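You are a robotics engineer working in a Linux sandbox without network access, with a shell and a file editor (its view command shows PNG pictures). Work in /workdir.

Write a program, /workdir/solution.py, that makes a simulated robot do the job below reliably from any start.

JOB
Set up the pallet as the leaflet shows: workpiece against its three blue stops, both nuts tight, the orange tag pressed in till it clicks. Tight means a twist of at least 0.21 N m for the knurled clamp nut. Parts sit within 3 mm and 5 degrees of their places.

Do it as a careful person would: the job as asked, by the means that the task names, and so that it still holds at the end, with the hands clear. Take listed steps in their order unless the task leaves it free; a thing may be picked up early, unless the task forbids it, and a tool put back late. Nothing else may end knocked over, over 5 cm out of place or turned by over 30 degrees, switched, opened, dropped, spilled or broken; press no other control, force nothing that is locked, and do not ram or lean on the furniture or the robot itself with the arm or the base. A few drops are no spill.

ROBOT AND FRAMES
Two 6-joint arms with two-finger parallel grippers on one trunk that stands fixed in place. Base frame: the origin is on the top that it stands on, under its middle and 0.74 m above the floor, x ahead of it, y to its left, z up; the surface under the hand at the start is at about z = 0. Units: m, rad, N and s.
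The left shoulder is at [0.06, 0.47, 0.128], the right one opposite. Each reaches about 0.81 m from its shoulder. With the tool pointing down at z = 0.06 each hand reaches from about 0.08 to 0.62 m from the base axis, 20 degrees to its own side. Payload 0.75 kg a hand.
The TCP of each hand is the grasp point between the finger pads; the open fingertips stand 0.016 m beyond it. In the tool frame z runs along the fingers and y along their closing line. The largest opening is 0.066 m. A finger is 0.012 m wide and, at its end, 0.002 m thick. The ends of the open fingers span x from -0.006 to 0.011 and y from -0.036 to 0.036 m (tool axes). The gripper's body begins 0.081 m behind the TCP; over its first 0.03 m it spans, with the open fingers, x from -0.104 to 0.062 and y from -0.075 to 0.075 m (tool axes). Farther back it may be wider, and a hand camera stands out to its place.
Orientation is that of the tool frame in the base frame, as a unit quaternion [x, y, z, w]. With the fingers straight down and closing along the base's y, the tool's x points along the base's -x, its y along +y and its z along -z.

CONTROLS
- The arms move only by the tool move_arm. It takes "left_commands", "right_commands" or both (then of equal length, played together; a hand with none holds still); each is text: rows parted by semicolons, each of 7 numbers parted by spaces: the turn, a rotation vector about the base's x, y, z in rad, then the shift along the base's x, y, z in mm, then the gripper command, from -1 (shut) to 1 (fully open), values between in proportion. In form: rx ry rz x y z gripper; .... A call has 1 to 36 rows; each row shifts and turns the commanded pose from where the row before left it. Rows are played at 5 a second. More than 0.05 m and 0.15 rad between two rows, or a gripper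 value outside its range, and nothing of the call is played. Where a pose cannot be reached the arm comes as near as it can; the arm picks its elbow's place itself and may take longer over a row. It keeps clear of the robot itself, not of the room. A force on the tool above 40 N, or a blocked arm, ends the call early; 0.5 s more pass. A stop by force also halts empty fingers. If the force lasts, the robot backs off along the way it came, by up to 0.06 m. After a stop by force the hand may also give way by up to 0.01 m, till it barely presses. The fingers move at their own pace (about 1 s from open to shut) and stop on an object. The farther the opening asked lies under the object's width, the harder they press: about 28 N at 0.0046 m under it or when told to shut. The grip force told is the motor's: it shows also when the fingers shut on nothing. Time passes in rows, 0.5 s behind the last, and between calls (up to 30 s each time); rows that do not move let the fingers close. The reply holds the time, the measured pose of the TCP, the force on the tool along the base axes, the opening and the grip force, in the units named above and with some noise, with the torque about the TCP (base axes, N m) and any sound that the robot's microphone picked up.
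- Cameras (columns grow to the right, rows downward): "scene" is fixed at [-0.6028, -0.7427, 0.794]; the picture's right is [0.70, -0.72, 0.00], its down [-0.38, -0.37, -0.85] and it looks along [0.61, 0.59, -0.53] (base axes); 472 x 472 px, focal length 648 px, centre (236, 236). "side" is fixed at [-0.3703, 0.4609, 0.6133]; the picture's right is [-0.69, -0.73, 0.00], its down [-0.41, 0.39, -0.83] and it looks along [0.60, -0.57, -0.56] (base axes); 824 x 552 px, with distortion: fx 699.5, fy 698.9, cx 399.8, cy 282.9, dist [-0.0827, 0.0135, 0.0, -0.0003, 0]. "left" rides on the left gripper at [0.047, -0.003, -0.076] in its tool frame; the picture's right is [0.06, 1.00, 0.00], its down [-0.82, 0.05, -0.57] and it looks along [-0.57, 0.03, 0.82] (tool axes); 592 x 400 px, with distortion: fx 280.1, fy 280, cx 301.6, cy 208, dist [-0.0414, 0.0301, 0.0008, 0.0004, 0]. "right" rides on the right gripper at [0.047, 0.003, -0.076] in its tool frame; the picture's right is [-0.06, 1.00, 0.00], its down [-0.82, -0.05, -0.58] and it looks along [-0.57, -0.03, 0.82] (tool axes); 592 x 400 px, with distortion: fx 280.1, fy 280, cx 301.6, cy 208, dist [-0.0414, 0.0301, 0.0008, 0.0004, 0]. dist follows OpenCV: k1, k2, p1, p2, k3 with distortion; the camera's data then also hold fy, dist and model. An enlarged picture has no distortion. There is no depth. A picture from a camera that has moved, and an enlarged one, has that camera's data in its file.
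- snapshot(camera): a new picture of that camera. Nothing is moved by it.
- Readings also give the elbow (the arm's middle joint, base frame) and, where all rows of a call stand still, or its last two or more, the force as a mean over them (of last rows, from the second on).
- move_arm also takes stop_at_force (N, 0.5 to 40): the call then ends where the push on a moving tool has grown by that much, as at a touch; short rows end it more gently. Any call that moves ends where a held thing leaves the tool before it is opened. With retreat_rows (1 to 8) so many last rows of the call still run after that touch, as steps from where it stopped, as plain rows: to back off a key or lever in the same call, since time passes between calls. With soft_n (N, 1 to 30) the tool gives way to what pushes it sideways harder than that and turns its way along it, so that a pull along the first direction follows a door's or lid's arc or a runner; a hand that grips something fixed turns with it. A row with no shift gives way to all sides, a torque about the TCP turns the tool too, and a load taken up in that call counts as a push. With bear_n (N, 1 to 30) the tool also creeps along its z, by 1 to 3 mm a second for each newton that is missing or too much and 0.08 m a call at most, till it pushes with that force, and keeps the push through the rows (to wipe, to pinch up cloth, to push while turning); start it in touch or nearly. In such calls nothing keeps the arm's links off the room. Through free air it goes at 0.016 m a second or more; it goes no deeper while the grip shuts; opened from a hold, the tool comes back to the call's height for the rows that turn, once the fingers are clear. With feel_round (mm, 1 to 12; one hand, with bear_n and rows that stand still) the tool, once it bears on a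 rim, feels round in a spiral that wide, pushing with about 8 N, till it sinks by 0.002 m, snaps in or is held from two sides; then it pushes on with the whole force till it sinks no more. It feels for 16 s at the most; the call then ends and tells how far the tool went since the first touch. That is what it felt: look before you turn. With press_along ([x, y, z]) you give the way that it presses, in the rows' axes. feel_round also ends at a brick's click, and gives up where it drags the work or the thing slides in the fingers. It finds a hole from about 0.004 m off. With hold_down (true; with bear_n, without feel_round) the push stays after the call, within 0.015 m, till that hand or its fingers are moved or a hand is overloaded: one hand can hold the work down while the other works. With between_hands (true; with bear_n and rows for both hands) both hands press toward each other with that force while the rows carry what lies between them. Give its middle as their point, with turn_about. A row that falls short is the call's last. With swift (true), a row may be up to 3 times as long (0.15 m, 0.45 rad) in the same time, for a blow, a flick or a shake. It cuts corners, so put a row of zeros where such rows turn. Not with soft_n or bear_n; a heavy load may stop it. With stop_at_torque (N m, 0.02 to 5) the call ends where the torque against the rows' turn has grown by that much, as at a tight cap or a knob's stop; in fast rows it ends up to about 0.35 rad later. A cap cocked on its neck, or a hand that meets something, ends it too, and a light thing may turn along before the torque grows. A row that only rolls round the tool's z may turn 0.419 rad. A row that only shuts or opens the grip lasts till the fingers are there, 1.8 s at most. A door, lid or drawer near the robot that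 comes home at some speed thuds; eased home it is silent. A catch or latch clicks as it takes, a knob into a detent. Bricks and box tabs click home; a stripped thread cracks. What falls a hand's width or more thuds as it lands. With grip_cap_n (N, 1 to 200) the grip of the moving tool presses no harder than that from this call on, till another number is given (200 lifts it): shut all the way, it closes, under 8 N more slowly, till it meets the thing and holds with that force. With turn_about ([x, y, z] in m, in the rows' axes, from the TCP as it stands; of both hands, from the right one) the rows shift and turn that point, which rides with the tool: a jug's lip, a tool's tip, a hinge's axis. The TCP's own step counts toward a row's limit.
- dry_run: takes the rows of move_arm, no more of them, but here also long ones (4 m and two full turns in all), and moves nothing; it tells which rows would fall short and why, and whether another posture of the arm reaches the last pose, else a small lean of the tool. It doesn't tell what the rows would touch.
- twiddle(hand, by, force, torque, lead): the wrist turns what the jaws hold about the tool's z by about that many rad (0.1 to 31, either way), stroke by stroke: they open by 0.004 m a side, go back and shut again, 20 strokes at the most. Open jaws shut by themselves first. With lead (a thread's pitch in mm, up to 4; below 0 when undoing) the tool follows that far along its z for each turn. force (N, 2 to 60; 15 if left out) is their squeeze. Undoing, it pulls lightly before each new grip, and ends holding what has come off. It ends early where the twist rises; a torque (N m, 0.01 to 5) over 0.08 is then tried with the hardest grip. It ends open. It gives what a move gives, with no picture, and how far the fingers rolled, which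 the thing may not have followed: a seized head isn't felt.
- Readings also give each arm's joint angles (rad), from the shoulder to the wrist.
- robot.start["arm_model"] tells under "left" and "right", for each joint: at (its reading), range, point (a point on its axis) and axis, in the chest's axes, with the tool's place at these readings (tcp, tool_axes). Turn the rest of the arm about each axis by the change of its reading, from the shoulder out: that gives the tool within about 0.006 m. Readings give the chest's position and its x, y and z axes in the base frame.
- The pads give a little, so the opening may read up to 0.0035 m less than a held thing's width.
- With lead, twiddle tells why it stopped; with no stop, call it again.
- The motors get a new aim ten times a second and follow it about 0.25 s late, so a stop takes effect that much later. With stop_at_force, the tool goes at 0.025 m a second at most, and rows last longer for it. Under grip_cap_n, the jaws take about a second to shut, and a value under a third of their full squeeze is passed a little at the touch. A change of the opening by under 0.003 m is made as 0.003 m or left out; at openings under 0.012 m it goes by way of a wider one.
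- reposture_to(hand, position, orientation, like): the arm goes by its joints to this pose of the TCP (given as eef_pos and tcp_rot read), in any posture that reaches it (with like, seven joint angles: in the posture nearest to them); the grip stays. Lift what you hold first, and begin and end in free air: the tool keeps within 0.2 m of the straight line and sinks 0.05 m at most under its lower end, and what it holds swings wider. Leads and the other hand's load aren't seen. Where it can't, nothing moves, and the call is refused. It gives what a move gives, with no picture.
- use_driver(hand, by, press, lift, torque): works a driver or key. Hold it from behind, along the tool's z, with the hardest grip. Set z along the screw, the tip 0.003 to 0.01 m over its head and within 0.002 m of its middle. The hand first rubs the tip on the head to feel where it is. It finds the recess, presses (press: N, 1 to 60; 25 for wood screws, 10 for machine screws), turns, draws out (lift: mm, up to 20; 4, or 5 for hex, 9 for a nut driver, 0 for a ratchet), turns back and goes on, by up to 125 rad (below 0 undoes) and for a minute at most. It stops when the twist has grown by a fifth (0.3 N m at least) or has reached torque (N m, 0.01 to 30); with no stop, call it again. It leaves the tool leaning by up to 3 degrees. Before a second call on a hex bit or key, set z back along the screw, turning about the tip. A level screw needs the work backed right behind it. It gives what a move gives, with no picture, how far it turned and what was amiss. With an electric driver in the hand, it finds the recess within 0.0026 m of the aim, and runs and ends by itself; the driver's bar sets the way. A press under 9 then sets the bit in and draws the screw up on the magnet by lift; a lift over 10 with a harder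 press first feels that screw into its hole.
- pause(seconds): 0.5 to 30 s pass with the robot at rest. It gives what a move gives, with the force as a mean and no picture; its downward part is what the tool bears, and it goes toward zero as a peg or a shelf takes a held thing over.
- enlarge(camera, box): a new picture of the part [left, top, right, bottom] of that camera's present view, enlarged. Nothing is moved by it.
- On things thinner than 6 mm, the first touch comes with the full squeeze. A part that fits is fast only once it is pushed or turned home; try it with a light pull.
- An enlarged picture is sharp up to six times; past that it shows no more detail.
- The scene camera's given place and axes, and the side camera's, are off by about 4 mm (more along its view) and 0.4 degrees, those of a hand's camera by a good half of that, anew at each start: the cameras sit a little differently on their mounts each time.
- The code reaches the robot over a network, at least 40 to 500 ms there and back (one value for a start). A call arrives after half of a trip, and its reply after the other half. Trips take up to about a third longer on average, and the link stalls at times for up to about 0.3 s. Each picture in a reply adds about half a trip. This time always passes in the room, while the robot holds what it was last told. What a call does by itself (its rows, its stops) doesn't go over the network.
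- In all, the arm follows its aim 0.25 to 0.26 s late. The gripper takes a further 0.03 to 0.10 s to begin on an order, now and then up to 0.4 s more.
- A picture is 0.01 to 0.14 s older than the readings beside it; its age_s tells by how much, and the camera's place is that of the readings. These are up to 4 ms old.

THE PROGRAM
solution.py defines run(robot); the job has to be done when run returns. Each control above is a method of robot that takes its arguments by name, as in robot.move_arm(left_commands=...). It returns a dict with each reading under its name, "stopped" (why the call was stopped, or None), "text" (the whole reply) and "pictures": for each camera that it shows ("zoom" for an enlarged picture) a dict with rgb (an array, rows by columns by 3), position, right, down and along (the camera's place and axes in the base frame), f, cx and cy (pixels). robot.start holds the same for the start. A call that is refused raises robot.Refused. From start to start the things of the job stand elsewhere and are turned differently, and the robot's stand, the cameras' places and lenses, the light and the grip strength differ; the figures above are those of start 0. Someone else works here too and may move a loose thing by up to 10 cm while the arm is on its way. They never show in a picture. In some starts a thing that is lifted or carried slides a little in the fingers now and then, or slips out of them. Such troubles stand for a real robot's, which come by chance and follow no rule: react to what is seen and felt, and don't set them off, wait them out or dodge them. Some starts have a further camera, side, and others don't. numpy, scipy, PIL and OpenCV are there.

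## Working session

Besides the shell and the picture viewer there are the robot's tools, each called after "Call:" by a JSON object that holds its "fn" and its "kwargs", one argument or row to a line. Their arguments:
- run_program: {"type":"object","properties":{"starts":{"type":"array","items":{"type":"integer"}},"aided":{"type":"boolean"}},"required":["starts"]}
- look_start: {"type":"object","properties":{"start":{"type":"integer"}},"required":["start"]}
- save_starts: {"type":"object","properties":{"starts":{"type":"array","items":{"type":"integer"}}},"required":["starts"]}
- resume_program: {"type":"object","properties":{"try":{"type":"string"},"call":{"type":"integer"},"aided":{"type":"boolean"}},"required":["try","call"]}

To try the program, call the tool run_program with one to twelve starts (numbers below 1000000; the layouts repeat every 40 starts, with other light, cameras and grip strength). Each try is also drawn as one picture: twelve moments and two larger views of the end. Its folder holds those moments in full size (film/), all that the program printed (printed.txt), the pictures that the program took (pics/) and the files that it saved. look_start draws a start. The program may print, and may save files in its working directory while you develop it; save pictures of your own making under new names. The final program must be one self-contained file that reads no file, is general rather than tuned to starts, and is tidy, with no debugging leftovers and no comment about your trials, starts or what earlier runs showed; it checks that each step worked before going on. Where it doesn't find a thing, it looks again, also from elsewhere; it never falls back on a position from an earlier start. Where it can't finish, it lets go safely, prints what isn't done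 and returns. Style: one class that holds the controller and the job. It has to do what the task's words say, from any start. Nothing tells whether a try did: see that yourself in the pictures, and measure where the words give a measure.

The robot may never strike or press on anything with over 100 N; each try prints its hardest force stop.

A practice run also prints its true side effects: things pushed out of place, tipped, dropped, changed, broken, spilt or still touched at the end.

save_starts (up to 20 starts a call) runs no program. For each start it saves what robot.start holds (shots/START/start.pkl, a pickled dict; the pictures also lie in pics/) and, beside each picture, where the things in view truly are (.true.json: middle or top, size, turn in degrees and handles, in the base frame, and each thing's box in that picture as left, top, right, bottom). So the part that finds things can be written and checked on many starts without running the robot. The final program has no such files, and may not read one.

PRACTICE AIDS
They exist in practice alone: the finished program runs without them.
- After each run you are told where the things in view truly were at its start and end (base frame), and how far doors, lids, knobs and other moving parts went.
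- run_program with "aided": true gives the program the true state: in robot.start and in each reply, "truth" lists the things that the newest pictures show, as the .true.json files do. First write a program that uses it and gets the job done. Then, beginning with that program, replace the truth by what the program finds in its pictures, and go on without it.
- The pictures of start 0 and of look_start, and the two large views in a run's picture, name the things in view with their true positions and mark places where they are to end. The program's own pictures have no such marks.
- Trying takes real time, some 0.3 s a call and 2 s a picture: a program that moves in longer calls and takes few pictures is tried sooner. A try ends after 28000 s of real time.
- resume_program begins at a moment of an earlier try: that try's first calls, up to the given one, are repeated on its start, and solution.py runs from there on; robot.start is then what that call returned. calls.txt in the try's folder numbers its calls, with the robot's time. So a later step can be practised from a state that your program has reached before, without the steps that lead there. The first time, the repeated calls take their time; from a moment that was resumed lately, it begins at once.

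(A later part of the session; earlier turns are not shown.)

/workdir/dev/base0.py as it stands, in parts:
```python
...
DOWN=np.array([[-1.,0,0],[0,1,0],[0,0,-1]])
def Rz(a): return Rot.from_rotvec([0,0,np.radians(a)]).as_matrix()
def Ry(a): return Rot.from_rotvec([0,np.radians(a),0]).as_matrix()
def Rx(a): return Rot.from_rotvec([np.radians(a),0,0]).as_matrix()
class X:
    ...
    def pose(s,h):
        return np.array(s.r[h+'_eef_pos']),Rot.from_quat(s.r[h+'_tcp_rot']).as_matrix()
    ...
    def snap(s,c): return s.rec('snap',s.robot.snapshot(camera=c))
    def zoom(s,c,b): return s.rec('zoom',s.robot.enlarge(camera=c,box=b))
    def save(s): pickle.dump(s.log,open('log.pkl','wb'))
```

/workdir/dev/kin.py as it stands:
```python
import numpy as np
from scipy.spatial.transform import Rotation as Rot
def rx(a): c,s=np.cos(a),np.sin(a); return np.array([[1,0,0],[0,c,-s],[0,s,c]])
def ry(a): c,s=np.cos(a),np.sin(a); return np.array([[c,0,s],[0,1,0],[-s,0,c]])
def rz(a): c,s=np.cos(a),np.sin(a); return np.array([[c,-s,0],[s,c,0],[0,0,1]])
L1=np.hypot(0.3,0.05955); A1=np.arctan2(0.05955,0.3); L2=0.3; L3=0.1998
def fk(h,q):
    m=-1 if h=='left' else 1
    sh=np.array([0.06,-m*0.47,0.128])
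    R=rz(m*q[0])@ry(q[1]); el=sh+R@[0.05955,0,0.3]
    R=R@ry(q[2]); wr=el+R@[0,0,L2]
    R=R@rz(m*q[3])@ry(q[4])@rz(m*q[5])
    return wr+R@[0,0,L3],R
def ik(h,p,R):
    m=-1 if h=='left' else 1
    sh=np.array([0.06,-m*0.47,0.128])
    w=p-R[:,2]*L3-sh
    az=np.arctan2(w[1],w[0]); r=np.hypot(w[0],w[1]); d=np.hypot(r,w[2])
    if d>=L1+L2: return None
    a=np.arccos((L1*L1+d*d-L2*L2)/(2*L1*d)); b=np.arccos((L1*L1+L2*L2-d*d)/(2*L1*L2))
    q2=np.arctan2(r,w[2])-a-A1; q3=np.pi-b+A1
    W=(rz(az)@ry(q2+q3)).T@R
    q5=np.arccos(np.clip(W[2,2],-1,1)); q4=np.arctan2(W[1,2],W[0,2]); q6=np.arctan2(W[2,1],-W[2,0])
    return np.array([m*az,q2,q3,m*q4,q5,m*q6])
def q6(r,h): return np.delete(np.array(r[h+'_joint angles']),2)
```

View /workdir/pics/t.png

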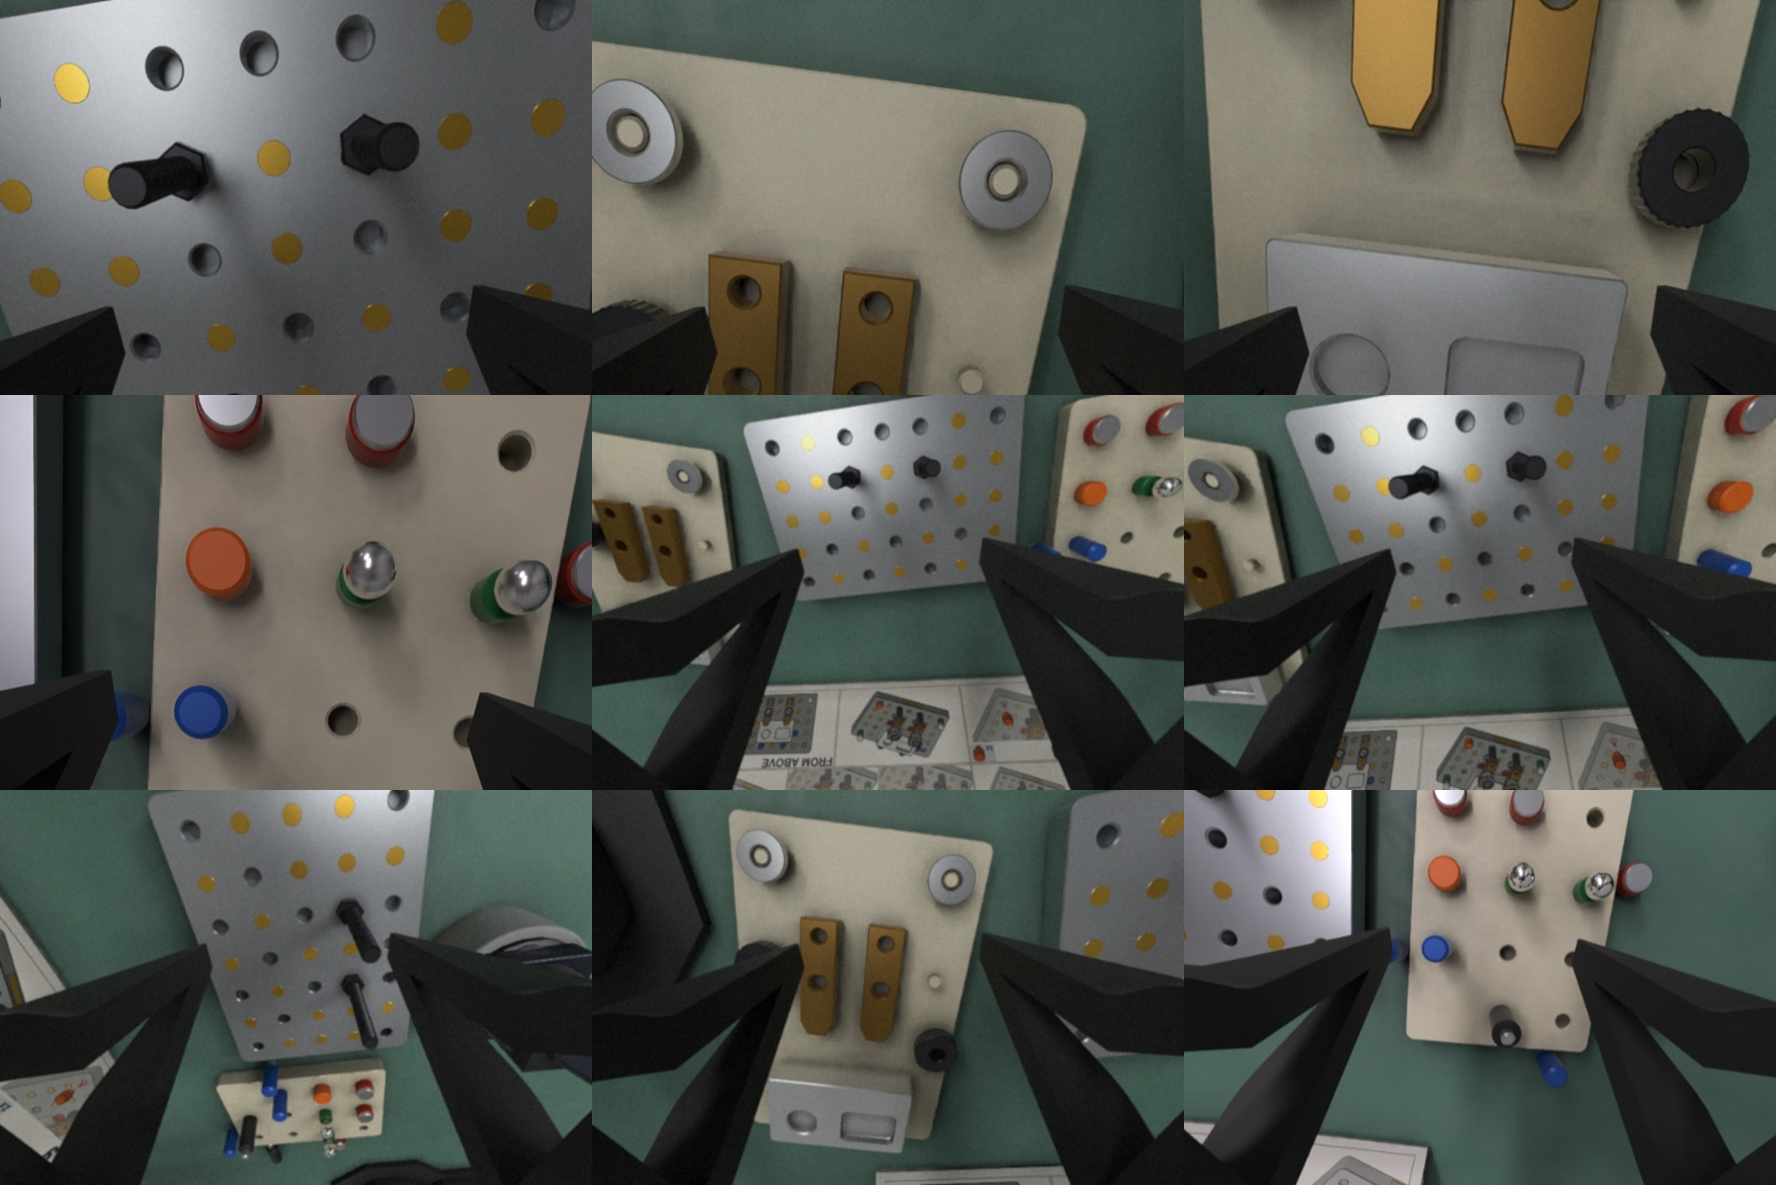

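```bash
cd /workdir; cat > dev/a1.py <<'EOF'
import sys; sys.path.insert(0,'/workdir/dev')
from kin import *
import pickle, cv2
np.set_printoptions(precision=2,suppress=True,linewidth=200)
PAT=["o.ooo.o","..S.S..","..o.o..",".o.o.o.","o.o.o.o"]
# pallet frame: X along columns (to the right seen from the label), Y along rows
G={c:np.array([[(j-3)*.03,(i-2)*.03,0] for i in range(5) for j in range(7) if PAT[i][j]==c]) for c in 'o.S'}
def KD(c): return np.array([[c['f'],0,c['cx']],[0,c.get('fy',c['f']),c['cy']],[0,0,1]]),np.array(c.get('dist',[0]*5),float)
def plugs(c):
    im=cv2.GaussianBlur(c['rgb'].astype(np.float32),(0,0),0.7)
    y=((im[...,0]+im[...,1])/2-im[...,2])/(im.mean(2)+15)
    m=((y>0.33)&(im[...,0]>im[...,1])).astype(np.uint8)
    n,lab,st,ce=cv2.connectedComponentsWithStats(m)
    out=[]
    for k in range(1,n):
        if 25<st[k,4]<700 and st[k,4]>0.62*st[k,2]*st[k,3]:
            mk=cv2.dilate((lab==k).astype(np.uint8),np.ones((3,3)))>0
            w=np.clip((im[...,0]+im[...,1])/2-im[...,2],0,None)*mk; w=np.minimum(w,0.7*np.median(w[lab==k]))
            v,u=np.nonzero(mk); out.append([np.average(u,weights=w[mk]),np.average(v,weights=w[mk])])
    return np.array(out)
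def pnp(c,Rp,tp):
    K,D=KD(c); uv=plugs(c); Rc=np.array([c['right'],c['down'],c['along']]).T
    n=cv2.undistortPoints(uv[:,None],K,D)[:,0]; d=np.c_[n,np.ones(len(n))]@Rc.T
    w=c['position']+d*((tp[2]-c['position'][2])/d[:,2])[:,None]
    P=G['.']@Rp.T+tp
    best=None
    for a in w:
        for b in P:
            if np.linalg.norm(a-b)>0.04: continue
            for s in (0.94,1,1.06):
              for an in (-.06,0,.06):
                w2=(w-a)@rz(an).T*s+b
                D2=np.linalg.norm(w2[:,None]-P[None],axis=2); sc=np.maximum(0,1-D2.min(1)/0.008).sum()
                if best is None or sc>best[0]: best=(sc,D2)
    D2=best[1]; ok=D2.min(1)<0.008; idx=D2.argmin(1)
    rv=cv2.Rodrigues(Rc.T)[0]; tv=(-Rc.T@c['position']).reshape(3,1)
    for it in range(4):
        _,rv,tv=cv2.solvePnP(P[idx[ok]],uv[ok],K,D,rv,tv,True)
        pr=cv2.projectPoints(P,rv,tv,K,D)[0][:,0]
        D2=np.linalg.norm(uv[:,None]-pr[None],axis=2); idx=D2.argmin(1); ok=D2.min(1)<(4,2,1,0.8)[it]
    R=cv2.Rodrigues(rv)[0].T; t=-R@tv[:,0]
    return R,t,ok.sum(),np.sqrt((D2.min(1)[ok]**2).mean()),P[idx[ok]],uv[ok]
def views(run):
    L=pickle.load(open(run+'/log.pkl','rb')); last=None
    for t,r in L:
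        if t=='go': last=r
        else:
            for k,c in r['pictures'].items(): yield k,c,last
if __name__=='__main__':
  for run in sys.argv[1:]:
    for h,c,r in views(run):
        if h=='zoom': continue
        try: R,t,n,e,_,_=pnp(c,rz(-np.pi/2),np.array([.145,-.04,.02]))
        except Exception as ex: continue
        if n<8: continue
        Rc=np.array([c['right'],c['down'],c['along']]).T
        p,Rt=fk(h,q6(r,h)); dR=R@Rc.T
        tcp=t+dR@(p-c['position'])
        print(h[0],n,'%.2f'%e,'q',q6(r,h),'cam',(t-c['position'])*1000,'tcp',(tcp-p)*1000,'rot',np.degrees(Rot.from_matrix(dR).as_rotvec()),'tool',Rt.T@np.degrees(Rot.from_matrix(dR).as_rotvec()))
EOF
python3 dev/a1.py runs/006_start1 runs/006_start2
```

```text
r 18 0.22 q [1.29 0.3  1.27 0.15 1.62 1.29] cam [-7.2   9.26 -3.18] tcp [-6.38  7.43 -2.76] rot [ 0.32 -0.75 -3.87] tool [-0.95 -0.72  3.78]
r 17 0.19 q [1.29 0.32 1.43 0.15 1.43 1.28] cam [-6.06  8.01 -3.34] tcp [-5.41  6.44 -3.  ] rot [ 0.53 -0.61 -3.86] tool [-1.14 -0.61  3.73]
r 18 0.11 q [ 1.33  0.15  1.68  0.02  1.32 -0.24] cam [-9.05  2.8  -3.45] tcp [-5.8   3.75 -2.76] rot [ 0.84 -0.16 -3.7 ] tool [ 0.09 -0.91  3.69]
r 12 0.10 q [1.33 0.14 1.7  0.01 1.31 0.54] cam [-8.32  5.8  -3.5 ] tcp [-6.01  4.97 -2.78] rot [ 1.06 -0.24 -3.69] tool [-0.63 -0.93  3.68]
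r 14 0.14 q [1.17 0.4  1.37 0.38 1.55 1.13] cam [-4.8   7.83 -3.32] tcp [-4.05  6.22 -3.14] rot [-0.53 -0.68 -3.9 ] tool [-1.11 -0.64  3.78]
r 12 0.06 q [ 1.29  0.08  1.84 -0.01  1.23  1.29] cam [-5.99  7.83 -3.32] tcp [-5.47  6.33 -2.92] rot [ 1.15 -0.56 -3.69] tool [-1.13 -0.52  3.7 ]
r 13 0.13 q [1.29 0.25 1.55 0.14 1.28 2.03] cam [-2.41  6.74 -1.96] tcp [-3.72  6.39 -2.19] rot [ 0.74 -0.32 -3.78] tool [-1.29  0.32  3.63]
r 14 0.08 q [1.32 0.22 1.6  0.03 1.19 2.88] cam [-1.02  4.4  -1.67] tcp [-3.01  5.9  -2.23] rot [ 0.86 -0.21 -3.7 ] tool [-0.69  0.85  3.64]
l 15 0.06 q [1.31 0.45 1.1  0.16 1.63 1.33] cam [9.91 7.62 0.98] tcp [ 5.62 10.03 -0.55] rot [1.33 2.93 0.88] tool [-1.19  2.92 -1.08]
l 14 0.07 q [1.31 0.45 1.22 0.16 1.5  1.32] cam [9.82 7.15 1.16] tcp [ 5.52  9.8  -0.42] rot [1.35 2.95 1.24] tool [-1.19  2.91 -1.48]
l 16 0.16 q [ 1.36  0.38  1.36  0.03  1.43 -0.2 ] cam [ 8.21  6.83 -1.11] tcp [ 5.43  8.42 -2.02] rot [1.18 3.1  1.78] tool [ 3.11  1.18 -1.76]
l 12 0.21 q [1.36 0.37 1.37 0.01 1.41 0.58] cam [8.7  5.8  0.73] tcp [ 5.63  8.95 -1.72] rot [1.56 2.93 1.83] tool [ 1.01  3.17 -1.82]
l 11 0.07 q [ 1.35  0.36  1.42  0.11  1.04 -0.27] cam [ 7.75  7.25 -2.38] tcp [ 6.68  8.32 -3.67] rot [1.07 3.15 1.71] tool [ 2.42  1.01 -2.67]
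l 13 0.06 q [1.33 0.52 1.11 0.12 1.43 2.1 ] cam [ 9.81  7.35 -1.27] tcp [ 4.95 10.15 -1.53] rot [1.67 2.99 1.2 ] tool [-3.09  0.96 -1.65]
r 16 0.13 q [1.29 0.3  1.27 0.16 1.62 1.29] cam [ 3.08 -4.33  1.51] tcp [-0.34 -4.68  0.22] rot [-0.35  2.38  0.26] tool [ 0.38  2.38 -0.22]
r 15 0.19 q [1.29 0.32 1.43 0.16 1.44 1.27] cam [ 2.9  -2.88  1.79] tcp [-0.41 -3.64  0.56] rot [-0.51  2.32 -0.06] tool [0.5  2.31 0.15]
r 18 0.08 q [ 1.33  0.15  1.69  0.02  1.33 -0.24] cam [ 1.54 -7.1  -0.74] tcp [-1.56 -8.09 -1.25] rot [-0.74  2.55 -0.4 ] tool [-2.55  0.74  0.36]
r 14 0.08 q [1.33 0.14 1.7  0.01 1.31 0.55] cam [ 1.33 -5.14  0.6 ] tcp [-1.74 -6.31 -1.13] rot [-0.68  2.48 -0.46] tool [-1.28  2.23  0.45]
r 11 0.06 q [1.17 0.39 1.39 0.39 1.55 1.12] cam [ 3.94 -3.13  3.17] tcp [ 0.22 -2.81  2.82] rot [0.2  2.44 0.07] tool [-0.17  2.44 -0.16]
r 10 0.11 q [ 1.3   0.08  1.84 -0.    1.22  1.29] cam [ 2.26 -2.79  0.47] tcp [-0.92 -4.19 -1.32] rot [-0.65  2.37 -0.69] tool [0.64 2.37 0.68]
r 12 0.17 q [1.29 0.23 1.57 0.14 1.26 2.02] cam [ 5.66 -3.96  0.41] tcp [ 2.09 -4.3  -0.36] rot [-0.21  2.48 -0.13] tool [1.83 1.63 0.41]
r 11 0.23 q [1.33 0.22 1.61 0.03 1.18 2.89] cam [ 6.72 -4.92 -1.8 ] tcp [ 3.61 -5.74 -1.22] rot [-0.62  2.03 -0.44] tool [ 1.95 -0.62  0.7 ]
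l 15 0.14 q [1.32 0.45 1.1  0.16 1.64 1.33] cam [ 3.09  3.8  -0.26] tcp [-0.73  6.29 -1.63] rot [0.94 2.54 2.  ] tool [-0.61  2.55 -2.11]
l 15 0.07 q [1.32 0.45 1.21 0.16 1.51 1.31] cam [4.33 3.   0.  ] tcp [ 0.09  5.88 -1.52] rot [1.07 2.83 2.36] tool [-0.69  2.81 -2.51]
l 14 0.14 q [ 1.36  0.38  1.36  0.02  1.43 -0.2 ] cam [ 3.07  7.43 -2.32] tcp [ 1.52  8.91 -3.2 ] rot [1.09 2.78 2.78] tool [ 2.83  1.04 -2.75]
l 11 0.07 q [1.36 0.37 1.37 0.01 1.41 0.57] cam [ 2.34  5.44 -1.46] tcp [ 0.14  8.4  -3.55] rot [0.95 2.71 2.83] tool [ 1.3   2.58 -2.81]
l 10 0.29 q [ 1.34  0.36  1.42  0.11  1.04 -0.27] cam [ 2.34  8.66 -4.03] tcp [ 2.69  9.48 -5.02] rot [0.76 3.06 2.81] tool [ 1.98  0.68 -3.67]
l 13 0.06 q [1.33 0.53 1.11 0.13 1.43 2.1 ] cam [ 6.21  2.56 -2.2 ] tcp [ 1.08  4.84 -2.7 ] rot [1.02 2.8  2.35] tool [-2.33  1.28 -2.71]
```

```bash
cd /workdir; cat dev/kin.py dev/base0.py > solution.py; cat >> solution.py <<'EOF'
import time, builtins
def run(robot):
    x=X(robot); t0=time.time(); rng=np.random.default_rng(0); D=[]
    pr=builtins.print
    globals()['print']=lambda *a:None
    x.go('left',[0.27,0.2,0.2],DOWN)
    for h,c in (('right',np.array([0.19,-0.12,0.16])),('left',np.array([0.19,0.08,0.16]))):
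        def go(p,R,tag,**kw):
            x.go(h,p,R,**kw); D.append((h,tag,np.array(p),R,q6(x.r,h),x.pose(h),x.r['clock'],x.r[h+'_ft_force']))
        go(c,DOWN,'start')
        for i in range(6): go(c,DOWN,'wait')
        for ax in range(3):
            for s in [2]*7+[-2]*14+[2]*7:
                c=c.copy(); c[ax]+=s/1000; go(c,DOWN,'ax%d'%ax)
        for i in range(25):
            p=c+rng.uniform(-1,1,3)*[0.04,0.06,0.02]; R=Rz(rng.uniform(-60,60))@Rx(rng.uniform(-15,15))@Ry(rng.uniform(-15,15))@DOWN
            go(p,R,'rnd'); go(p,R,'hold')
        x.go(h,[0.24,-0.25 if h=='right' else 0.2,0.2],DOWN)
    pickle.dump(D,open('D.pkl','wb')); pr(time.time()-t0)
EOF
```

```text
(no output)
```

Call:
{"fn": "run_program", "kwargs": {
  "starts": [1]
}}

```text
start 1: the program ran to its end; ended at 297 s after 285 calls; force stops 0; side effects: none; picture: runs/007_start1/film.png
truly, at the start (base frame, m): grid pallet middle [0.145, -0.04, 0.047], turned -90.0 degrees; rest pad middle [0.14, 0.254, 0.013], turned 175.0 degrees; rest pad middle [0.106, 0.175, 0.022], turned -90.0 degrees; rest pad middle [0.106, 0.129, 0.022], turned -90.0 degrees; stop pin middle [0.278, 0.215, 0.022], turned 4.0 degrees; stop pin middle [0.203, 0.097, 0.022], turned 154.0 degrees; stop pin middle [0.198, 0.129, 0.031], turned -90.0 degrees; heel post middle [0.237, 0.287, 0.009], turned -179.0 degrees; heel post middle [0.244, 0.175, 0.038], turned -90.0 degrees; datum ball middle [0.152, 0.221, 0.031], turned -90.0 degrees; datum ball middle [0.152, 0.175, 0.031], turned -90.0 degrees; aluminium workpiece middle [0.246, -0.303, 0.025], turned -104.0 degrees; strap clamp middle [0.155, -0.26, 0.019], turned -104.0 degrees; thick washer middle [0.096, -0.212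, 0.023], turned -104.0 degrees; strap clamp middle [0.146, -0.298, 0.019], turned -104.0 degrees; thick washer middle [0.071, -0.313, 0.023], turned -104.0 degrees
truly, at the end (base frame, m): grid pallet middle [0.145, -0.04, 0.047], turned -90.0 degrees; rest pad middle [0.14, 0.254, 0.013], turned 175.0 degrees; rest pad middle [0.106, 0.175, 0.022], turned -90.0 degrees; rest pad middle [0.106, 0.129, 0.022], turned -90.0 degrees; stop pin middle [0.278, 0.215, 0.022], turned 4.0 degrees; stop pin middle [0.203, 0.097, 0.022], turned 154.0 degrees; stop pin middle [0.198, 0.129, 0.031], turned -90.0 degrees; heel post middle [0.237, 0.287, 0.009], turned -179.0 degrees; heel post middle [0.244, 0.175, 0.038], turned -90.0 degrees; datum ball middle [0.152, 0.221, 0.031], turned -90.0 degrees; datum ball middle [0.152, 0.175, 0.031], turned -90.0 degrees; aluminium workpiece middle [0.246, -0.303, 0.025], turned -104.0 degrees; strap clamp middle [0.155, -0.26, 0.019], turned -104.0 degrees; thick washer middle [0.096, -0.212, 0.023], turned -104.0 degrees; strap clamp middle [0.146, -0.298, 0.019], turned -104.0 degrees; thick washer middle [0.071, -0.313, 0.023], turned -104.0 degrees
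357.82893347740173
```

```bash
cd /workdir; cat > dev/a2.py <<'EOF'
import sys; sys.path.insert(0,'/workdir/dev')
from kin import *
import pickle
import matplotlib; matplotlib.use('Agg'); import matplotlib.pyplot as plt
D=pickle.load(open(sys.argv[1]+'/D.pkl','rb'))
fig,ax=plt.subplots(6,1,figsize=(16,11))
qc=np.array([ik(d[0],d[2],d[3]) for d in D]); qm=np.array([d[4] for d in D])
for j in range(6):
    ax[j].plot((qm-qc)[:,j]*1000,'.-'); ax[j].plot(-np.clip(np.diff(qc[:,j],prepend=qc[0,j])*1000,-15,15),'r',lw=.5); ax[j].grid()
plt.tight_layout(); plt.savefig('pics/t.png',dpi=90)
EOF
python3 dev/a2.py runs/007_start1; pip list 2>/dev/null | wc -l; pip list 2>/dev/null | head -40 | tr '\n' ';' | tr -s ' '
```

```text
0Traceback (most recent call last):
  File "/workdir/dev/a2.py", line 4, in <module>
    import matplotlib; matplotlib.use('Agg'); import matplotlib.pyplot as plt
    ^^^^^^^^^^^^^^^^^
ModuleNotFoundError: No module named 'matplotlib'
```

```bash
cd /workdir; cat > dev/plot.py <<'EOF'
import numpy as np, cv2
def plot(panels,fn='/workdir/pics/t.png',W=1400,H=150,xs=None):
    out=[]
    for k,series in enumerate(panels):
        im=np.full((H,W,3),255,np.uint8); lo=min(np.nanmin(s) for s in series); hi=max(np.nanmax(s) for s in series)+1e-9
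        Y=lambda v:(H-8-(np.asarray(v)-lo)/(hi-lo)*(H-16))
        if lo<0<hi: cv2.line(im,(40,int(Y(0))),(W,int(Y(0))),(180,180,180))
        for s,c in zip(series,[(200,0,0),(0,0,220),(0,150,0),(0,0,0)]):
            x=np.arange(len(s)) if xs is None else np.asarray(xs[k]); X=45+(x-x.min())/(x.max()-x.min())*(W-50)
            p=np.c_[X,Y(s)].astype(np.int32)
            if xs is None: cv2.polylines(im,[p],False,c,1,cv2.LINE_AA)
            for q in p: cv2.circle(im,tuple(map(int,q)),2,c,-1)
        cv2.putText(im,'%.3g'%hi,(0,14),0,.45,(0,0,0)); cv2.putText(im,'%.3g'%lo,(0,H-4),0,.45,(0,0,0)); im[-1]=0
        out.append(im)
    cv2.imwrite(fn,np.vstack(out))
EOF
cat > dev/a2.py <<'EOF'
import sys; sys.path.insert(0,'/workdir/dev')
from kin import *
from plot import plot
import pickle
D=pickle.load(open(sys.argv[1]+'/D.pkl','rb'))
qc=np.array([ik(d[0],d[2],d[3]) for d in D]); qm=np.array([d[4] for d in D])
plot([[(qm-qc)[:,j]*1000,-np.clip(np.diff(qc[:,j],prepend=qc[0,j])*1000,-15,15)] for j in range(6)])
EOF
python3 dev/a2.py runs/007_start1; which gcc cc g++; python3 -c "import numba" 
```

```text
which: no gcc in (/usr/local/sbin:/usr/local/bin:/usr/sbin:/usr/bin:/sbin:/bin)
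which: no cc in (/usr/local/sbin:/usr/local/bin:/usr/sbin:/usr/bin:/sbin:/bin)
which: no g++ in (/usr/local/sbin:/usr/local/bin:/usr/sbin:/usr/bin:/sbin:/bin)
Traceback (most recent call last):
  File "<string>", line 1, in <module>
    import numba
ModuleNotFoundError: No module named 'numba'
```

View /workdir/pics/t.png

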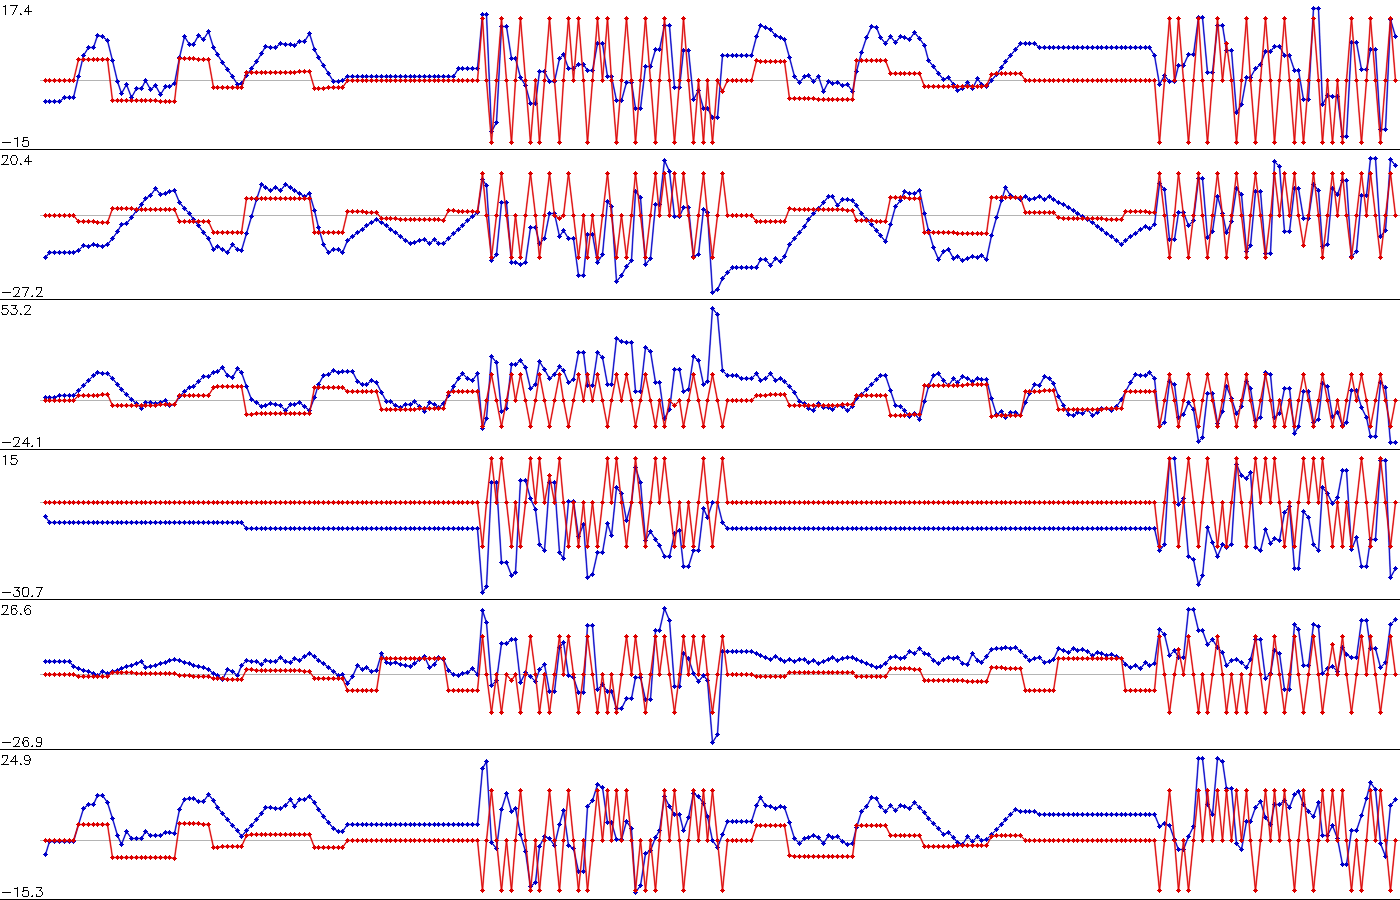

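```bash
cd /workdir; cat > dev/a3.py <<'EOF'
import sys; sys.path.insert(0,'/workdir/dev')
from kin import *
from plot import plot
import pickle
np.set_printoptions(precision=1,suppress=True,linewidth=200)
D=pickle.load(open(sys.argv[1]+'/D.pkl','rb'))
qc=np.array([ik(d[0],d[2],d[3]) for d in D]); qm=np.array([d[4] for d in D])
for i,d in enumerate(D):
    if d[1]=='rnd' and d[0]=='right': print(i,'%.1f'%(d[6]-D[i-1][6]),'dq',((qc[i]-qc[i-1])*1000).astype(int),'e',((qm-qc)[i]*1000).astype(int),'creep',((qm[i+1]-qm[i])*1000).astype(int),'cart',(d[5][0]-d[2])*1000,D[i+1][7])
for i in range(0,24): print(D[i][1],(D[i][5][0]-D[0][2])*1000,(D[i][2]-D[0][2])*1000,D[i][7])
EOF
python3 dev/a3.py runs/007_start1
```

```text
91 2.3 dq [-114 -203  327  121 -371  826] e [ 15  12 -16 -30  25  21] creep [ 0 -2  6  2 -5  1] cart [-1.4 -0.4 -0.7] [0.6, 2.0, 0.0]
93 3.4 dq [   75   115  -193   -20    32 -1794] e [-12 -16  24   6  -4   0] creep [ 2  2 -3  0  2 -2] cart [ 0.9 -7.  -1.7] [-1.0, -2.3, -0.7]
95 3.1 dq [ -91 -163  134 -117  131 1521] e [ 12   4  -6 -20  12   9] creep [0 0 2 0 0 5] cart [-1.1 -0.4 -0.4] [1.4, 1.7, 0.6]
97 1.1 dq [145 152 -77  50   2 234] e [  5 -16  20 -24  13   8] creep [0 0 0 1 0 0] cart [-0.1 -9.7 -0.8] [-0.2, -1.9, -0.6]
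99 3.4 dq [ -110    99  -253    71   336 -1905] e [  0 -17  23   7  -3   1] creep [-2  1 -4  0  4 -5] cart [-4.1 -4.4  0.4] [-1.3, -1.8, -1.1]
101 1.6 dq [  74  -61  192 -165 -281  653] e [ -5  -4   6   1   0 -13] creep [ 0  0  2 -4 -2  1] cart [ 1.4 -2.7 -1.1] [1.4, 2.3, -0.1]
103 1.8 dq [ 107  171 -331  -35  208  864] e [  2 -10  22 -14   2  -1] creep [ 0  2 -5 -2  2  3] cart [ 0.8 -6.5 -1.9] [-1.2, -3.2, -1.1]
105 2.5 dq [  -67   -81   187    -9    45 -1175] e [ 0  0 12  6 -6  0] creep [ 0  0  2  0  0 -2] cart [-1.8 -1.1 -3.8] [0.9, 2.5, 0.3]
107 2.8 dq [ 237    1  -32 -199 -150 1670] e [  5  -7  19 -17  10   5] creep [ 0  2 -2 -2  2  4] cart [ 0.4 -6.6 -1.8] [-0.4, -2.7, -1.1]
109 2.4 dq [ -106  -224   307    25   -87 -1295] e [ 2 -8 10  0  0 -1] creep [ 0  0  2  0 -1  0] cart [-1.2 -2.7 -0.4] [-0.6, 2.5, -0.3]
111 1.6 dq [-178  180 -179  299  204  203] e [  3 -21  27 -11  -6  -9] creep [0 0 0 4 0 0] cart [-1.7 -6.7 -0.2] [-0.5, -1.6, -0.7]
113 2.4 dq [  48   53  -94  157 -255  978] e [  2  -6   8 -25  19  10] creep [0 0 0 1 0 1] cart [ 0.9 -7.4 -1.3] [0.9, -1.2, 0.2]
115 1.6 dq [ -88  124 -183   90  234 -748] e [  8 -16  27 -17  -5  16] creep [ 0  3 -3  0  2  0] cart [-3.1 -6.2 -2.1] [-1.2, -2.3, -0.3]
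117 1.3 dq [ -94 -100   88 -131   58 -211] e [ 0  5  9 -7 -6  5] creep [ 0 -2  0 -4  0  0] cart [ 0.4 -1.3 -4.6] [2.2, 2.6, 0.3]
119 2.0 dq [ 271  138 -176 -272  168 -602] e [ -4 -23  35   4 -13   0] creep [ 0  2 -2 -2  0  0] cart [-0.9 -6.8 -0.5] [-0.7, -1.9, -0.4]
121 1.5 dq [-273  125  -75  438  -74 -206] e [  0 -18  33  -6  -9   5] creep [ 0  2  0  6  0 -2] cart [-1.7 -6.4 -1.7] [-1.2, -2.3, -0.6]
123 1.5 dq [ 322 -251  216 -404 -232  487] e [ -6   8   5  11  -1 -15] creep [ 0 -2  0 -5  0  2] cart [ 0.6 -1.  -4.6] [1.1, 2.7, 0.6]
125 1.8 dq [-251  206 -203  279  237  313] e [  3 -17  30 -13  -9  -3] creep [ 0  2 -2  3  0  1] cart [-1.6 -5.6 -1.5] [-1.8, -1.9, -1.0]
127 2.4 dq [ 334 -160  195 -428  -50 1459] e [  7   3  10 -12  17   1] creep [ 0  0  0 -2  0  2] cart [-0.7 -5.5 -2.6] [-0.3, -2.2, -0.9]
129 1.2 dq [-140 -111  108  -43 -117 -192] e [ 13  19 -10 -18  26  13] creep [ 0 -4  5  0 -4 -3] cart [-1.3 -0.7 -3.3] [0.9, 3.2, 0.5]
131 2.2 dq [   19   -18     2   120    80 -1078] e [ -1   0  18 -10  -4   7] creep [0 0 0 1 0 0] cart [ 1.7 -4.1 -4.5] [0.6, 1.5, -1.1]
133 1.7 dq [-250  -62  181  204 -233  299] e [  7   2   4 -21   8   3] creep [ 0  0  1  0 -2  4] cart [-0.  -3.3 -2.3] [0.7, 2.4, 1.0]
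135 1.2 dq [  21   40  -62   87  -73 -273] e [ -4 -14  25 -16   0  14] creep [ 2  1 -2  0 -3 -1] cart [ 0.5 -8.6 -2.4] [0.3, -1.2, -0.4]
137 1.2 dq [  25 -125  123 -168 -114 -273] e [-6  2  9 -2  0 11] creep [ 0 -1  2 -3 -2 -4] cart [ 1.7 -3.  -3.8] [1.5, 2.6, -0.5]
139 1.7 dq [ 115  426 -508  104  506 -400] e [ -9 -27  53   0 -26   0] creep [ 0  1 -4  0  2 -2] cart [ 0.8 -8.6 -3.1] [-1.1, -2.2, -1.5]
start [ 2.4 -2.5  5.3] [0. 0. 0.] [0.5, 0.8, 1.5]
wait [ 2.5 -2.7  4.8] [0. 0. 0.] [0.2, -0.3, -0.1]
wait [ 2.4 -2.7  4.4] [0. 0. 0.] [-0.7, 0.8, 0.2]
wait [ 2.3 -2.8  4.3] [0. 0. 0.] [-0.3, 0.3, 0.9]
wait [ 2.3 -2.8  4.1] [0. 0. 0.] [-0.2, 0.4, 0.4]
wait [ 2.2 -2.9  4. ] [0. 0. 0.] [0.2, -0.2, 0.5]
wait [ 2.1 -2.9  4.2] [0. 0. 0.] [-0.4, -0.2, -0.4]
ax0 [ 2.2 -2.9  3. ] [2. 0. 0.] [0.5, 0.5, 0.8]
ax0 [ 2.1 -2.9  1.6] [4. 0. 0.] [-0.8, -0.8, -0.2]
ax0 [ 3.2 -3.1  0.6] [6. 0. 0.] [-0.9, -1.1, -0.1]
ax0 [ 4.9 -3.5 -0.2] [8. 0. 0.] [-1.8, -1.2, -0.5]
ax0 [ 5.9 -3.3 -0.5] [10.  0.  0.] [-0.7, -2.1, -1.0]
ax0 [ 7.7 -3.5  0. ] [12.  0.  0.] [-0.4, -2.3, -0.8]
ax0 [10.1 -3.2  0.1] [14.  0.  0.] [-0.5, -1.7, -1.3]
ax0 [10.4 -3.2  0.2] [12.  0.  0.] [-0.7, -1.0, 0.1]
ax0 [10.4 -3.2  0.2] [10.  0.  0.] [0.4, -0.9, 1.1]
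ax0 [ 9.9 -3.   0.2] [8. 0. 0.] [0.5, -0.2, -0.3]
ax0 [ 7.5 -1.9  0.2] [6. 0. 0.] [1.3, 1.4, 1.0]
ax0 [ 6.5 -1.8  0.1] [4. 0. 0.] [0.9, 2.1, 1.5]
ax0 [ 4.1 -1.4 -0.4] [2. 0. 0.] [1.0, 2.2, 0.3]
ax0 [ 2.4 -0.9 -0.4] [0. 0. 0.] [0.7, 1.5, 0.4]
ax0 [-0.6 -0.5 -1.8] [-2.  0.  0.] [0.3, 1.4, 1.1]
ax0 [-2.2 -1.1 -2.6] [-4.  0.  0.] [1.5, 3.1, -0.6]
ax0 [-4.  -0.6 -2.4] [-6.  0.  0.] [1.0, 3.2, -0.3]
```

```bash
cd /workdir; cat dev/kin.py dev/base0.py > solution.py; cat >> solution.py <<'EOF'
def run(robot):
    x=X(robot); c=robot.start['pictures']['side']
    print(robot.dry_run(left_commands='0 0 0 0 0 10 1')['text'])
    x.go('right',[0.24,-0.3,0.22],DOWN)
    p=np.array([0.17,0.03,0.17])
    v=p-c['position']; v/=np.linalg.norm(v); z=np.array([0,0,-1.])+v*v[2]; z/=np.linalg.norm(z); w=np.cross(z,v)
    def shot():
        q,Q=x.pose('left')
        for off,hw in ((-0.06,130),(-0.02,68)):
            d=q+Q[:,2]*off-c['position']; u=c['cx']+c['f']*(d@c['right'])/(d@c['along']); vv=c['cy']+c['f']*(d@c['down'])/(d@c['along'])
            x.zoom('side',[int(u-hw),max(0,int(vv-hw*.67)),int(u+hw),int(vv+hw*.67)])
    x.go('left',[0.22,0.03,0.22],DOWN)
    x.go('left',p,np.array([-v,np.cross(z,-v),z]).T); x.go('left',p); shot(); x.snap('left')
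    x.go('left',p,g=-0.4);x.go('left',p); shot(); x.snap('left')
    x.go('left',p,np.array([-w,np.cross(z,-w),z]).T,g=-1); x.go('left',p); shot(); x.snap('left'); x.zoom('left',[250,120,350,190])
    for g in (-0.8,-0.6,-0.4,-0.2,0,0.4,0.8,1):
        x.go('left',p,g=g); x.go('left',p); print(g,x.r['left_finger_gap'],x.r['left_grip_force']); x.snap('left')
    x.save()
EOF
```

```text
(no output)
```

Call:
{"fn": "run_program", "kwargs": {
  "starts": [0]
}}

```text
start 0: the program ran to its end; ended at 31 s after 43 calls; force stops 0; side effects: none; picture: runs/008_start0/film.png
truly, at the start (base frame, m): grid pallet middle [0.188, -0.051, 0.047], turned 0.0 degrees; rest pad middle [0.28, 0.134, 0.013], turned 37.0 degrees; rest pad middle [0.072, 0.181, 0.013], turned 180.0 degrees; rest pad middle [0.106, 0.129, 0.022], turned -90.0 degrees; stop pin middle [0.28, 0.241, 0.022], turned 133.0 degrees; stop pin middle [0.197, 0.098, 0.022], turned 7.0 degrees; stop pin middle [0.073, 0.129, 0.022], turned -91.0 degrees; heel post middle [0.244, 0.221, 0.038], turned -90.0 degrees; heel post middle [0.244, 0.175, 0.038], turned -90.0 degrees; datum ball middle [0.152, 0.221, 0.031], turned -90.0 degrees; datum ball middle [0.152, 0.175, 0.031], turned -90.0 degrees; aluminium workpiece middle [0.228, -0.285, 0.025], turned -126.0 degrees; strap clamp middle [0.135, -0.217, 0.019], turned -99.0 degrees; thick washer middle [0.072, -0.175, 0.023], turned -99.0 degrees; strap clamp middle [0.129, -0.257, 0.019], turned -99.0 degrees; thick washer middle [0.056, -0.277, 0.023], turned -99.0 degrees
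truly, at the end (base frame, m): grid pallet middle [0.188, -0.051, 0.047], turned 0.0 degrees; rest pad middle [0.28, 0.134, 0.013], turned 37.0 degrees; rest pad middle [0.072, 0.181, 0.013], turned 180.0 degrees; rest pad middle [0.106, 0.129, 0.022], turned -90.0 degrees; stop pin middle [0.28, 0.241, 0.022], turned 133.0 degrees; stop pin middle [0.197, 0.098, 0.022], turned 7.0 degrees; stop pin middle [0.073, 0.129, 0.022], turned -91.0 degrees; heel post middle [0.244, 0.221, 0.038], turned -90.0 degrees; heel post middle [0.244, 0.175, 0.038], turned -90.0 degrees; datum ball middle [0.152, 0.221, 0.031], turned -90.0 degrees; datum ball middle [0.152, 0.175, 0.031], turned -90.0 degrees; aluminium workpiece middle [0.228, -0.285, 0.025], turned -126.0 degrees; strap clamp middle [0.135, -0.217, 0.019], turned -99.0 degrees; thick washer middle [0.072, -0.175, 0.023], turned -99.0 degrees; strap clamp middle [0.129, -0.257, 0.019], turned -99.0 degrees; thick washer middle [0.056, -0.277, 0.023], turned -99.0 degrees
every row is in reach
right cmd [ 240. -300.  220.] err [1.2 3.9 3.7] [ 0.3 -0.3 -0.2] F [1.0, 0.5, 1.0] None [] t 1.6
left cmd [220.  30. 220.] err [-0.8  4.4 -0.7] [ 0.3 -0.1 -0.1] F [-1.2, 2.8, -1.0] None [] t 3.2
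left cmd [170.  30. 170.] err [1.3 2.4 2.1] [ 0.  -0.3  1.2] F [-2.6, 4.2, -1.7] None [] t 5.2
left cmd [170.  30. 170.] err [1.1 2.3 2.4] [ 0.  -0.2  1.2] F [-0.5, 5.0, -0.8] None [] t 6.0
left cmd [170.  30. 170.] err [0.5 1.2 3.3] [-0.2  0.   0.9] F [-1.9, 4.9, -0.5] None [] t 8.0
left cmd [170.  30. 170.] err [0.5 1.1 3.3] [-0.2  0.   0.9] F [-1.7, 3.9, -1.7] None [] t 8.8
left cmd [170.  30. 170.] err [-1.1  0.4  1.3] [1.5 1.6 0.7] F [-1.1, 4.0, -2.1] None [] t 12.5
left cmd [170.  30. 170.] err [-1.1  0.3  1.6] [1.4 1.6 0.6] F [-2.1, 5.4, -2.0] None [] t 13.3
left cmd [170.  30. 170.] err [-1.3  0.   1.6] [1.3 1.8 0.7] F [-0.3, 0.7, -0.2] None [] t 15.6
left cmd [170.  30. 170.] err [-1.3  0.   1.6] [1.3 1.8 0.7] F [-0.2, -0.2, -1.0] None [] t 16.4
-0.8 0.006 0.1
left cmd [170.  30. 170.] err [-1.3  0.   1.5] [1.3 1.8 0.7] F [-0.9, 2.4, -0.9] None [] t 17.6
left cmd [170.  30. 170.] err [-1.2  0.   1.5] [1.3 1.8 0.7] F [-1.2, 1.5, -0.3] None [] t 18.4
-0.6 0.013 0.1
left cmd [170.  30. 170.] err [-1.2  0.2  1.7] [1.3 1.8 0.7] F [-2.6, 4.6, -0.5] None [] t 19.7
left cmd [170.  30. 170.] err [-1.2  0.2  1.7] [1.3 1.8 0.7] F [-1.8, 4.2, -0.3] None [] t 20.5
-0.4 0.0199 0.0
left cmd [170.  30. 170.] err [-1.1  0.1  1.6] [1.3 1.8 0.7] F [-0.9, 1.8, -0.8] None [] t 21.7
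left cmd [170.  30. 170.] err [-1.1  0.1  1.6] [1.3 1.8 0.7] F [-0.9, 2.0, 0.2] None [] t 22.5
-0.2 0.026 0.1
left cmd [170.  30. 170.] err [-1.1  0.4  1.7] [1.6 1.8 0.6] F [-1.3, 3.9, -1.0] None [] t 23.7
left cmd [170.  30. 170.] err [-1.1  0.3  1.7] [1.6 1.8 0.6] F [-1.1, 4.9, -1.0] None [] t 24.6
0 0.033 0.2
left cmd [170.  30. 170.] err [-0.2 -0.9 -0.1] [1.3 1.3 0.8] F [-0.2, -2.2, 1.2] None [] t 25.8
left cmd [170.  30. 170.] err [-0.2 -0.9 -0.2] [1.2 1.4 0.9] F [0.9, -1.8, 0.4] None [] t 26.6
0.4 0.046 0.1
left cmd [170.  30. 170.] err [-0.4 -0.4  0. ] [1.3 1.5 0.8] F [-1.1, 2.5, -0.9] None [] t 27.8
left cmd [170.  30. 170.] err [-0.3 -0.6 -0.1] [1.1 1.5 0.6] F [0.5, -1.6, 1.3] None [] t 28.6
0.8 0.0589 0.1
left cmd [170.  30. 170.] err [-0.4 -0.6 -0.2] [1.2 1.6 0.6] F [-0.6, 1.1, 0.0] None [] t 29.8
left cmd [170.  30. 170.] err [-0.3 -0.6 -0.2] [1.2 1.6 0.6] F [-1.4, 0.4, -0.3] None [] t 30.7
1 0.066 0.1
```

```bash
cd /workdir; head -c 1500 runs/008_start0/printed.txt; cat > dev/a4.py <<'EOF'
import sys; sys.path.insert(0,'/workdir/dev')
from a1 import *
V=[v for v in views('runs/008_start0') if v[0]=='zoom']
out=[]
for i,ax in ((0,1),(4,0),(1,1),(5,0)):
    _,c,r=V[i]; p,R=fk('left',q6(r,'left'))
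    s,za,zb=(4,-150,30) if i%2==0 else (8,-60,30)
    a,z=np.meshgrid((np.arange(880)-440)/s,za+np.arange(720)/s)
    P=p+(a[...,None]*R[:,ax]+z[...,None]*R[:,2])/1000-c['position']
    u=c['cx']+c['f']*(P@c['right'])/(P@c['along']); v=c['cy']+c['f']*(P@c['down'])/(P@c['along'])
    im=cv2.remap(c['rgb'][...,::-1].copy(),u.astype('f4'),v.astype('f4'),1); im=(255*(im/255.)**.55).astype('u1')
    for k in range(-110,111,10):
        X=int(440+k*s); cv2.line(im,(X,0),(X,720),(0,255,255) if k else (0,0,255),1) if k%20==0 or s==8 else 0
    for k in range(za,zb,10):
        Y=int((k-za)*s)
        if k%20==0 or s==8: cv2.line(im,(0,Y),(880,Y),(0,255,255) if k else (0,0,255),1); cv2.putText(im,str(k),(2,Y-2),0,.5,(255,0,0))
    out.append(im)
cv2.imwrite('pics/t.png',np.vstack([np.hstack(out[:2]),np.hstack(out[2:])]))
EOF
python3 dev/a4.py
```

```text
every row is in reach
right cmd [ 240. -300.  220.] err [1.2 3.9 3.7] [ 0.3 -0.3 -0.2] F [1.0, 0.5, 1.0] None [] t 1.6
left cmd [220.  30. 220.] err [-0.8  4.4 -0.7] [ 0.3 -0.1 -0.1] F [-1.2, 2.8, -1.0] None [] t 3.2
left cmd [170.  30. 170.] err [1.3 2.4 2.1] [ 0.  -0.3  1.2] F [-2.6, 4.2, -1.7] None [] t 5.2
left cmd [170.  30. 170.] err [1.1 2.3 2.4] [ 0.  -0.2  1.2] F [-0.5, 5.0, -0.8] None [] t 6.0
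left cmd [170.  30. 170.] err [0.5 1.2 3.3] [-0.2  0.   0.9] F [-1.9, 4.9, -0.5] None [] t 8.0
left cmd [170.  30. 170.] err [0.5 1.1 3.3] [-0.2  0.   0.9] F [-1.7, 3.9, -1.7] None [] t 8.8
left cmd [170.  30. 170.] err [-1.1  0.4  1.3] [1.5 1.6 0.7] F [-1.1, 4.0, -2.1] None [] t 12.5
left cmd [170.  30. 170.] err [-1.1  0.3  1.6] [1.4 1.6 0.6] F [-2.1, 5.4, -2.0] None [] t 13.3
left cmd [170.  30. 170.] err [-1.3  0.   1.6] [1.3 1.8 0.7] F [-0.3, 0.7, -0.2] None [] t 15.6
left cmd [170.  30. 170.] err [-1.3  0.   1.6] [1.3 1.8 0.7] F [-0.2, -0.2, -1.0] None [] t 16.4
-0.8 0.006 0.1
left cmd [170.  30. 170.] err [-1.3  0.   1.5] [1.3 1.8 0.7] F [-0.9, 2.4, -0.9] None [] t 17.6
left cmd [170.  30. 170.] err [-1.2  0.   1.5] [1.3 1.8 0.7] F [-1.2, 1.5, -0.3] None [] t 18.4
-0.6 0.013 0.1
left cmd [170.  30. 170.] err [-1.2  0.2  1.7] [1.3 1.8 0.7] F [-2.6, 4.6, -0.5] None [] t 19.7
left cmd [170.  30. 170.] err [-1.2  0.2  1.7] [1.3 1.8 0.7] F [-1.8, 4.2, -0.3] None [] t 20.5
-0.4 0.0199 0.0
left cmd [170.  30. 170.] err [-1.1  0.1  1.6] [1.3 1.8 0.7] F [-0.9, 1.8, -0.8] None []
```

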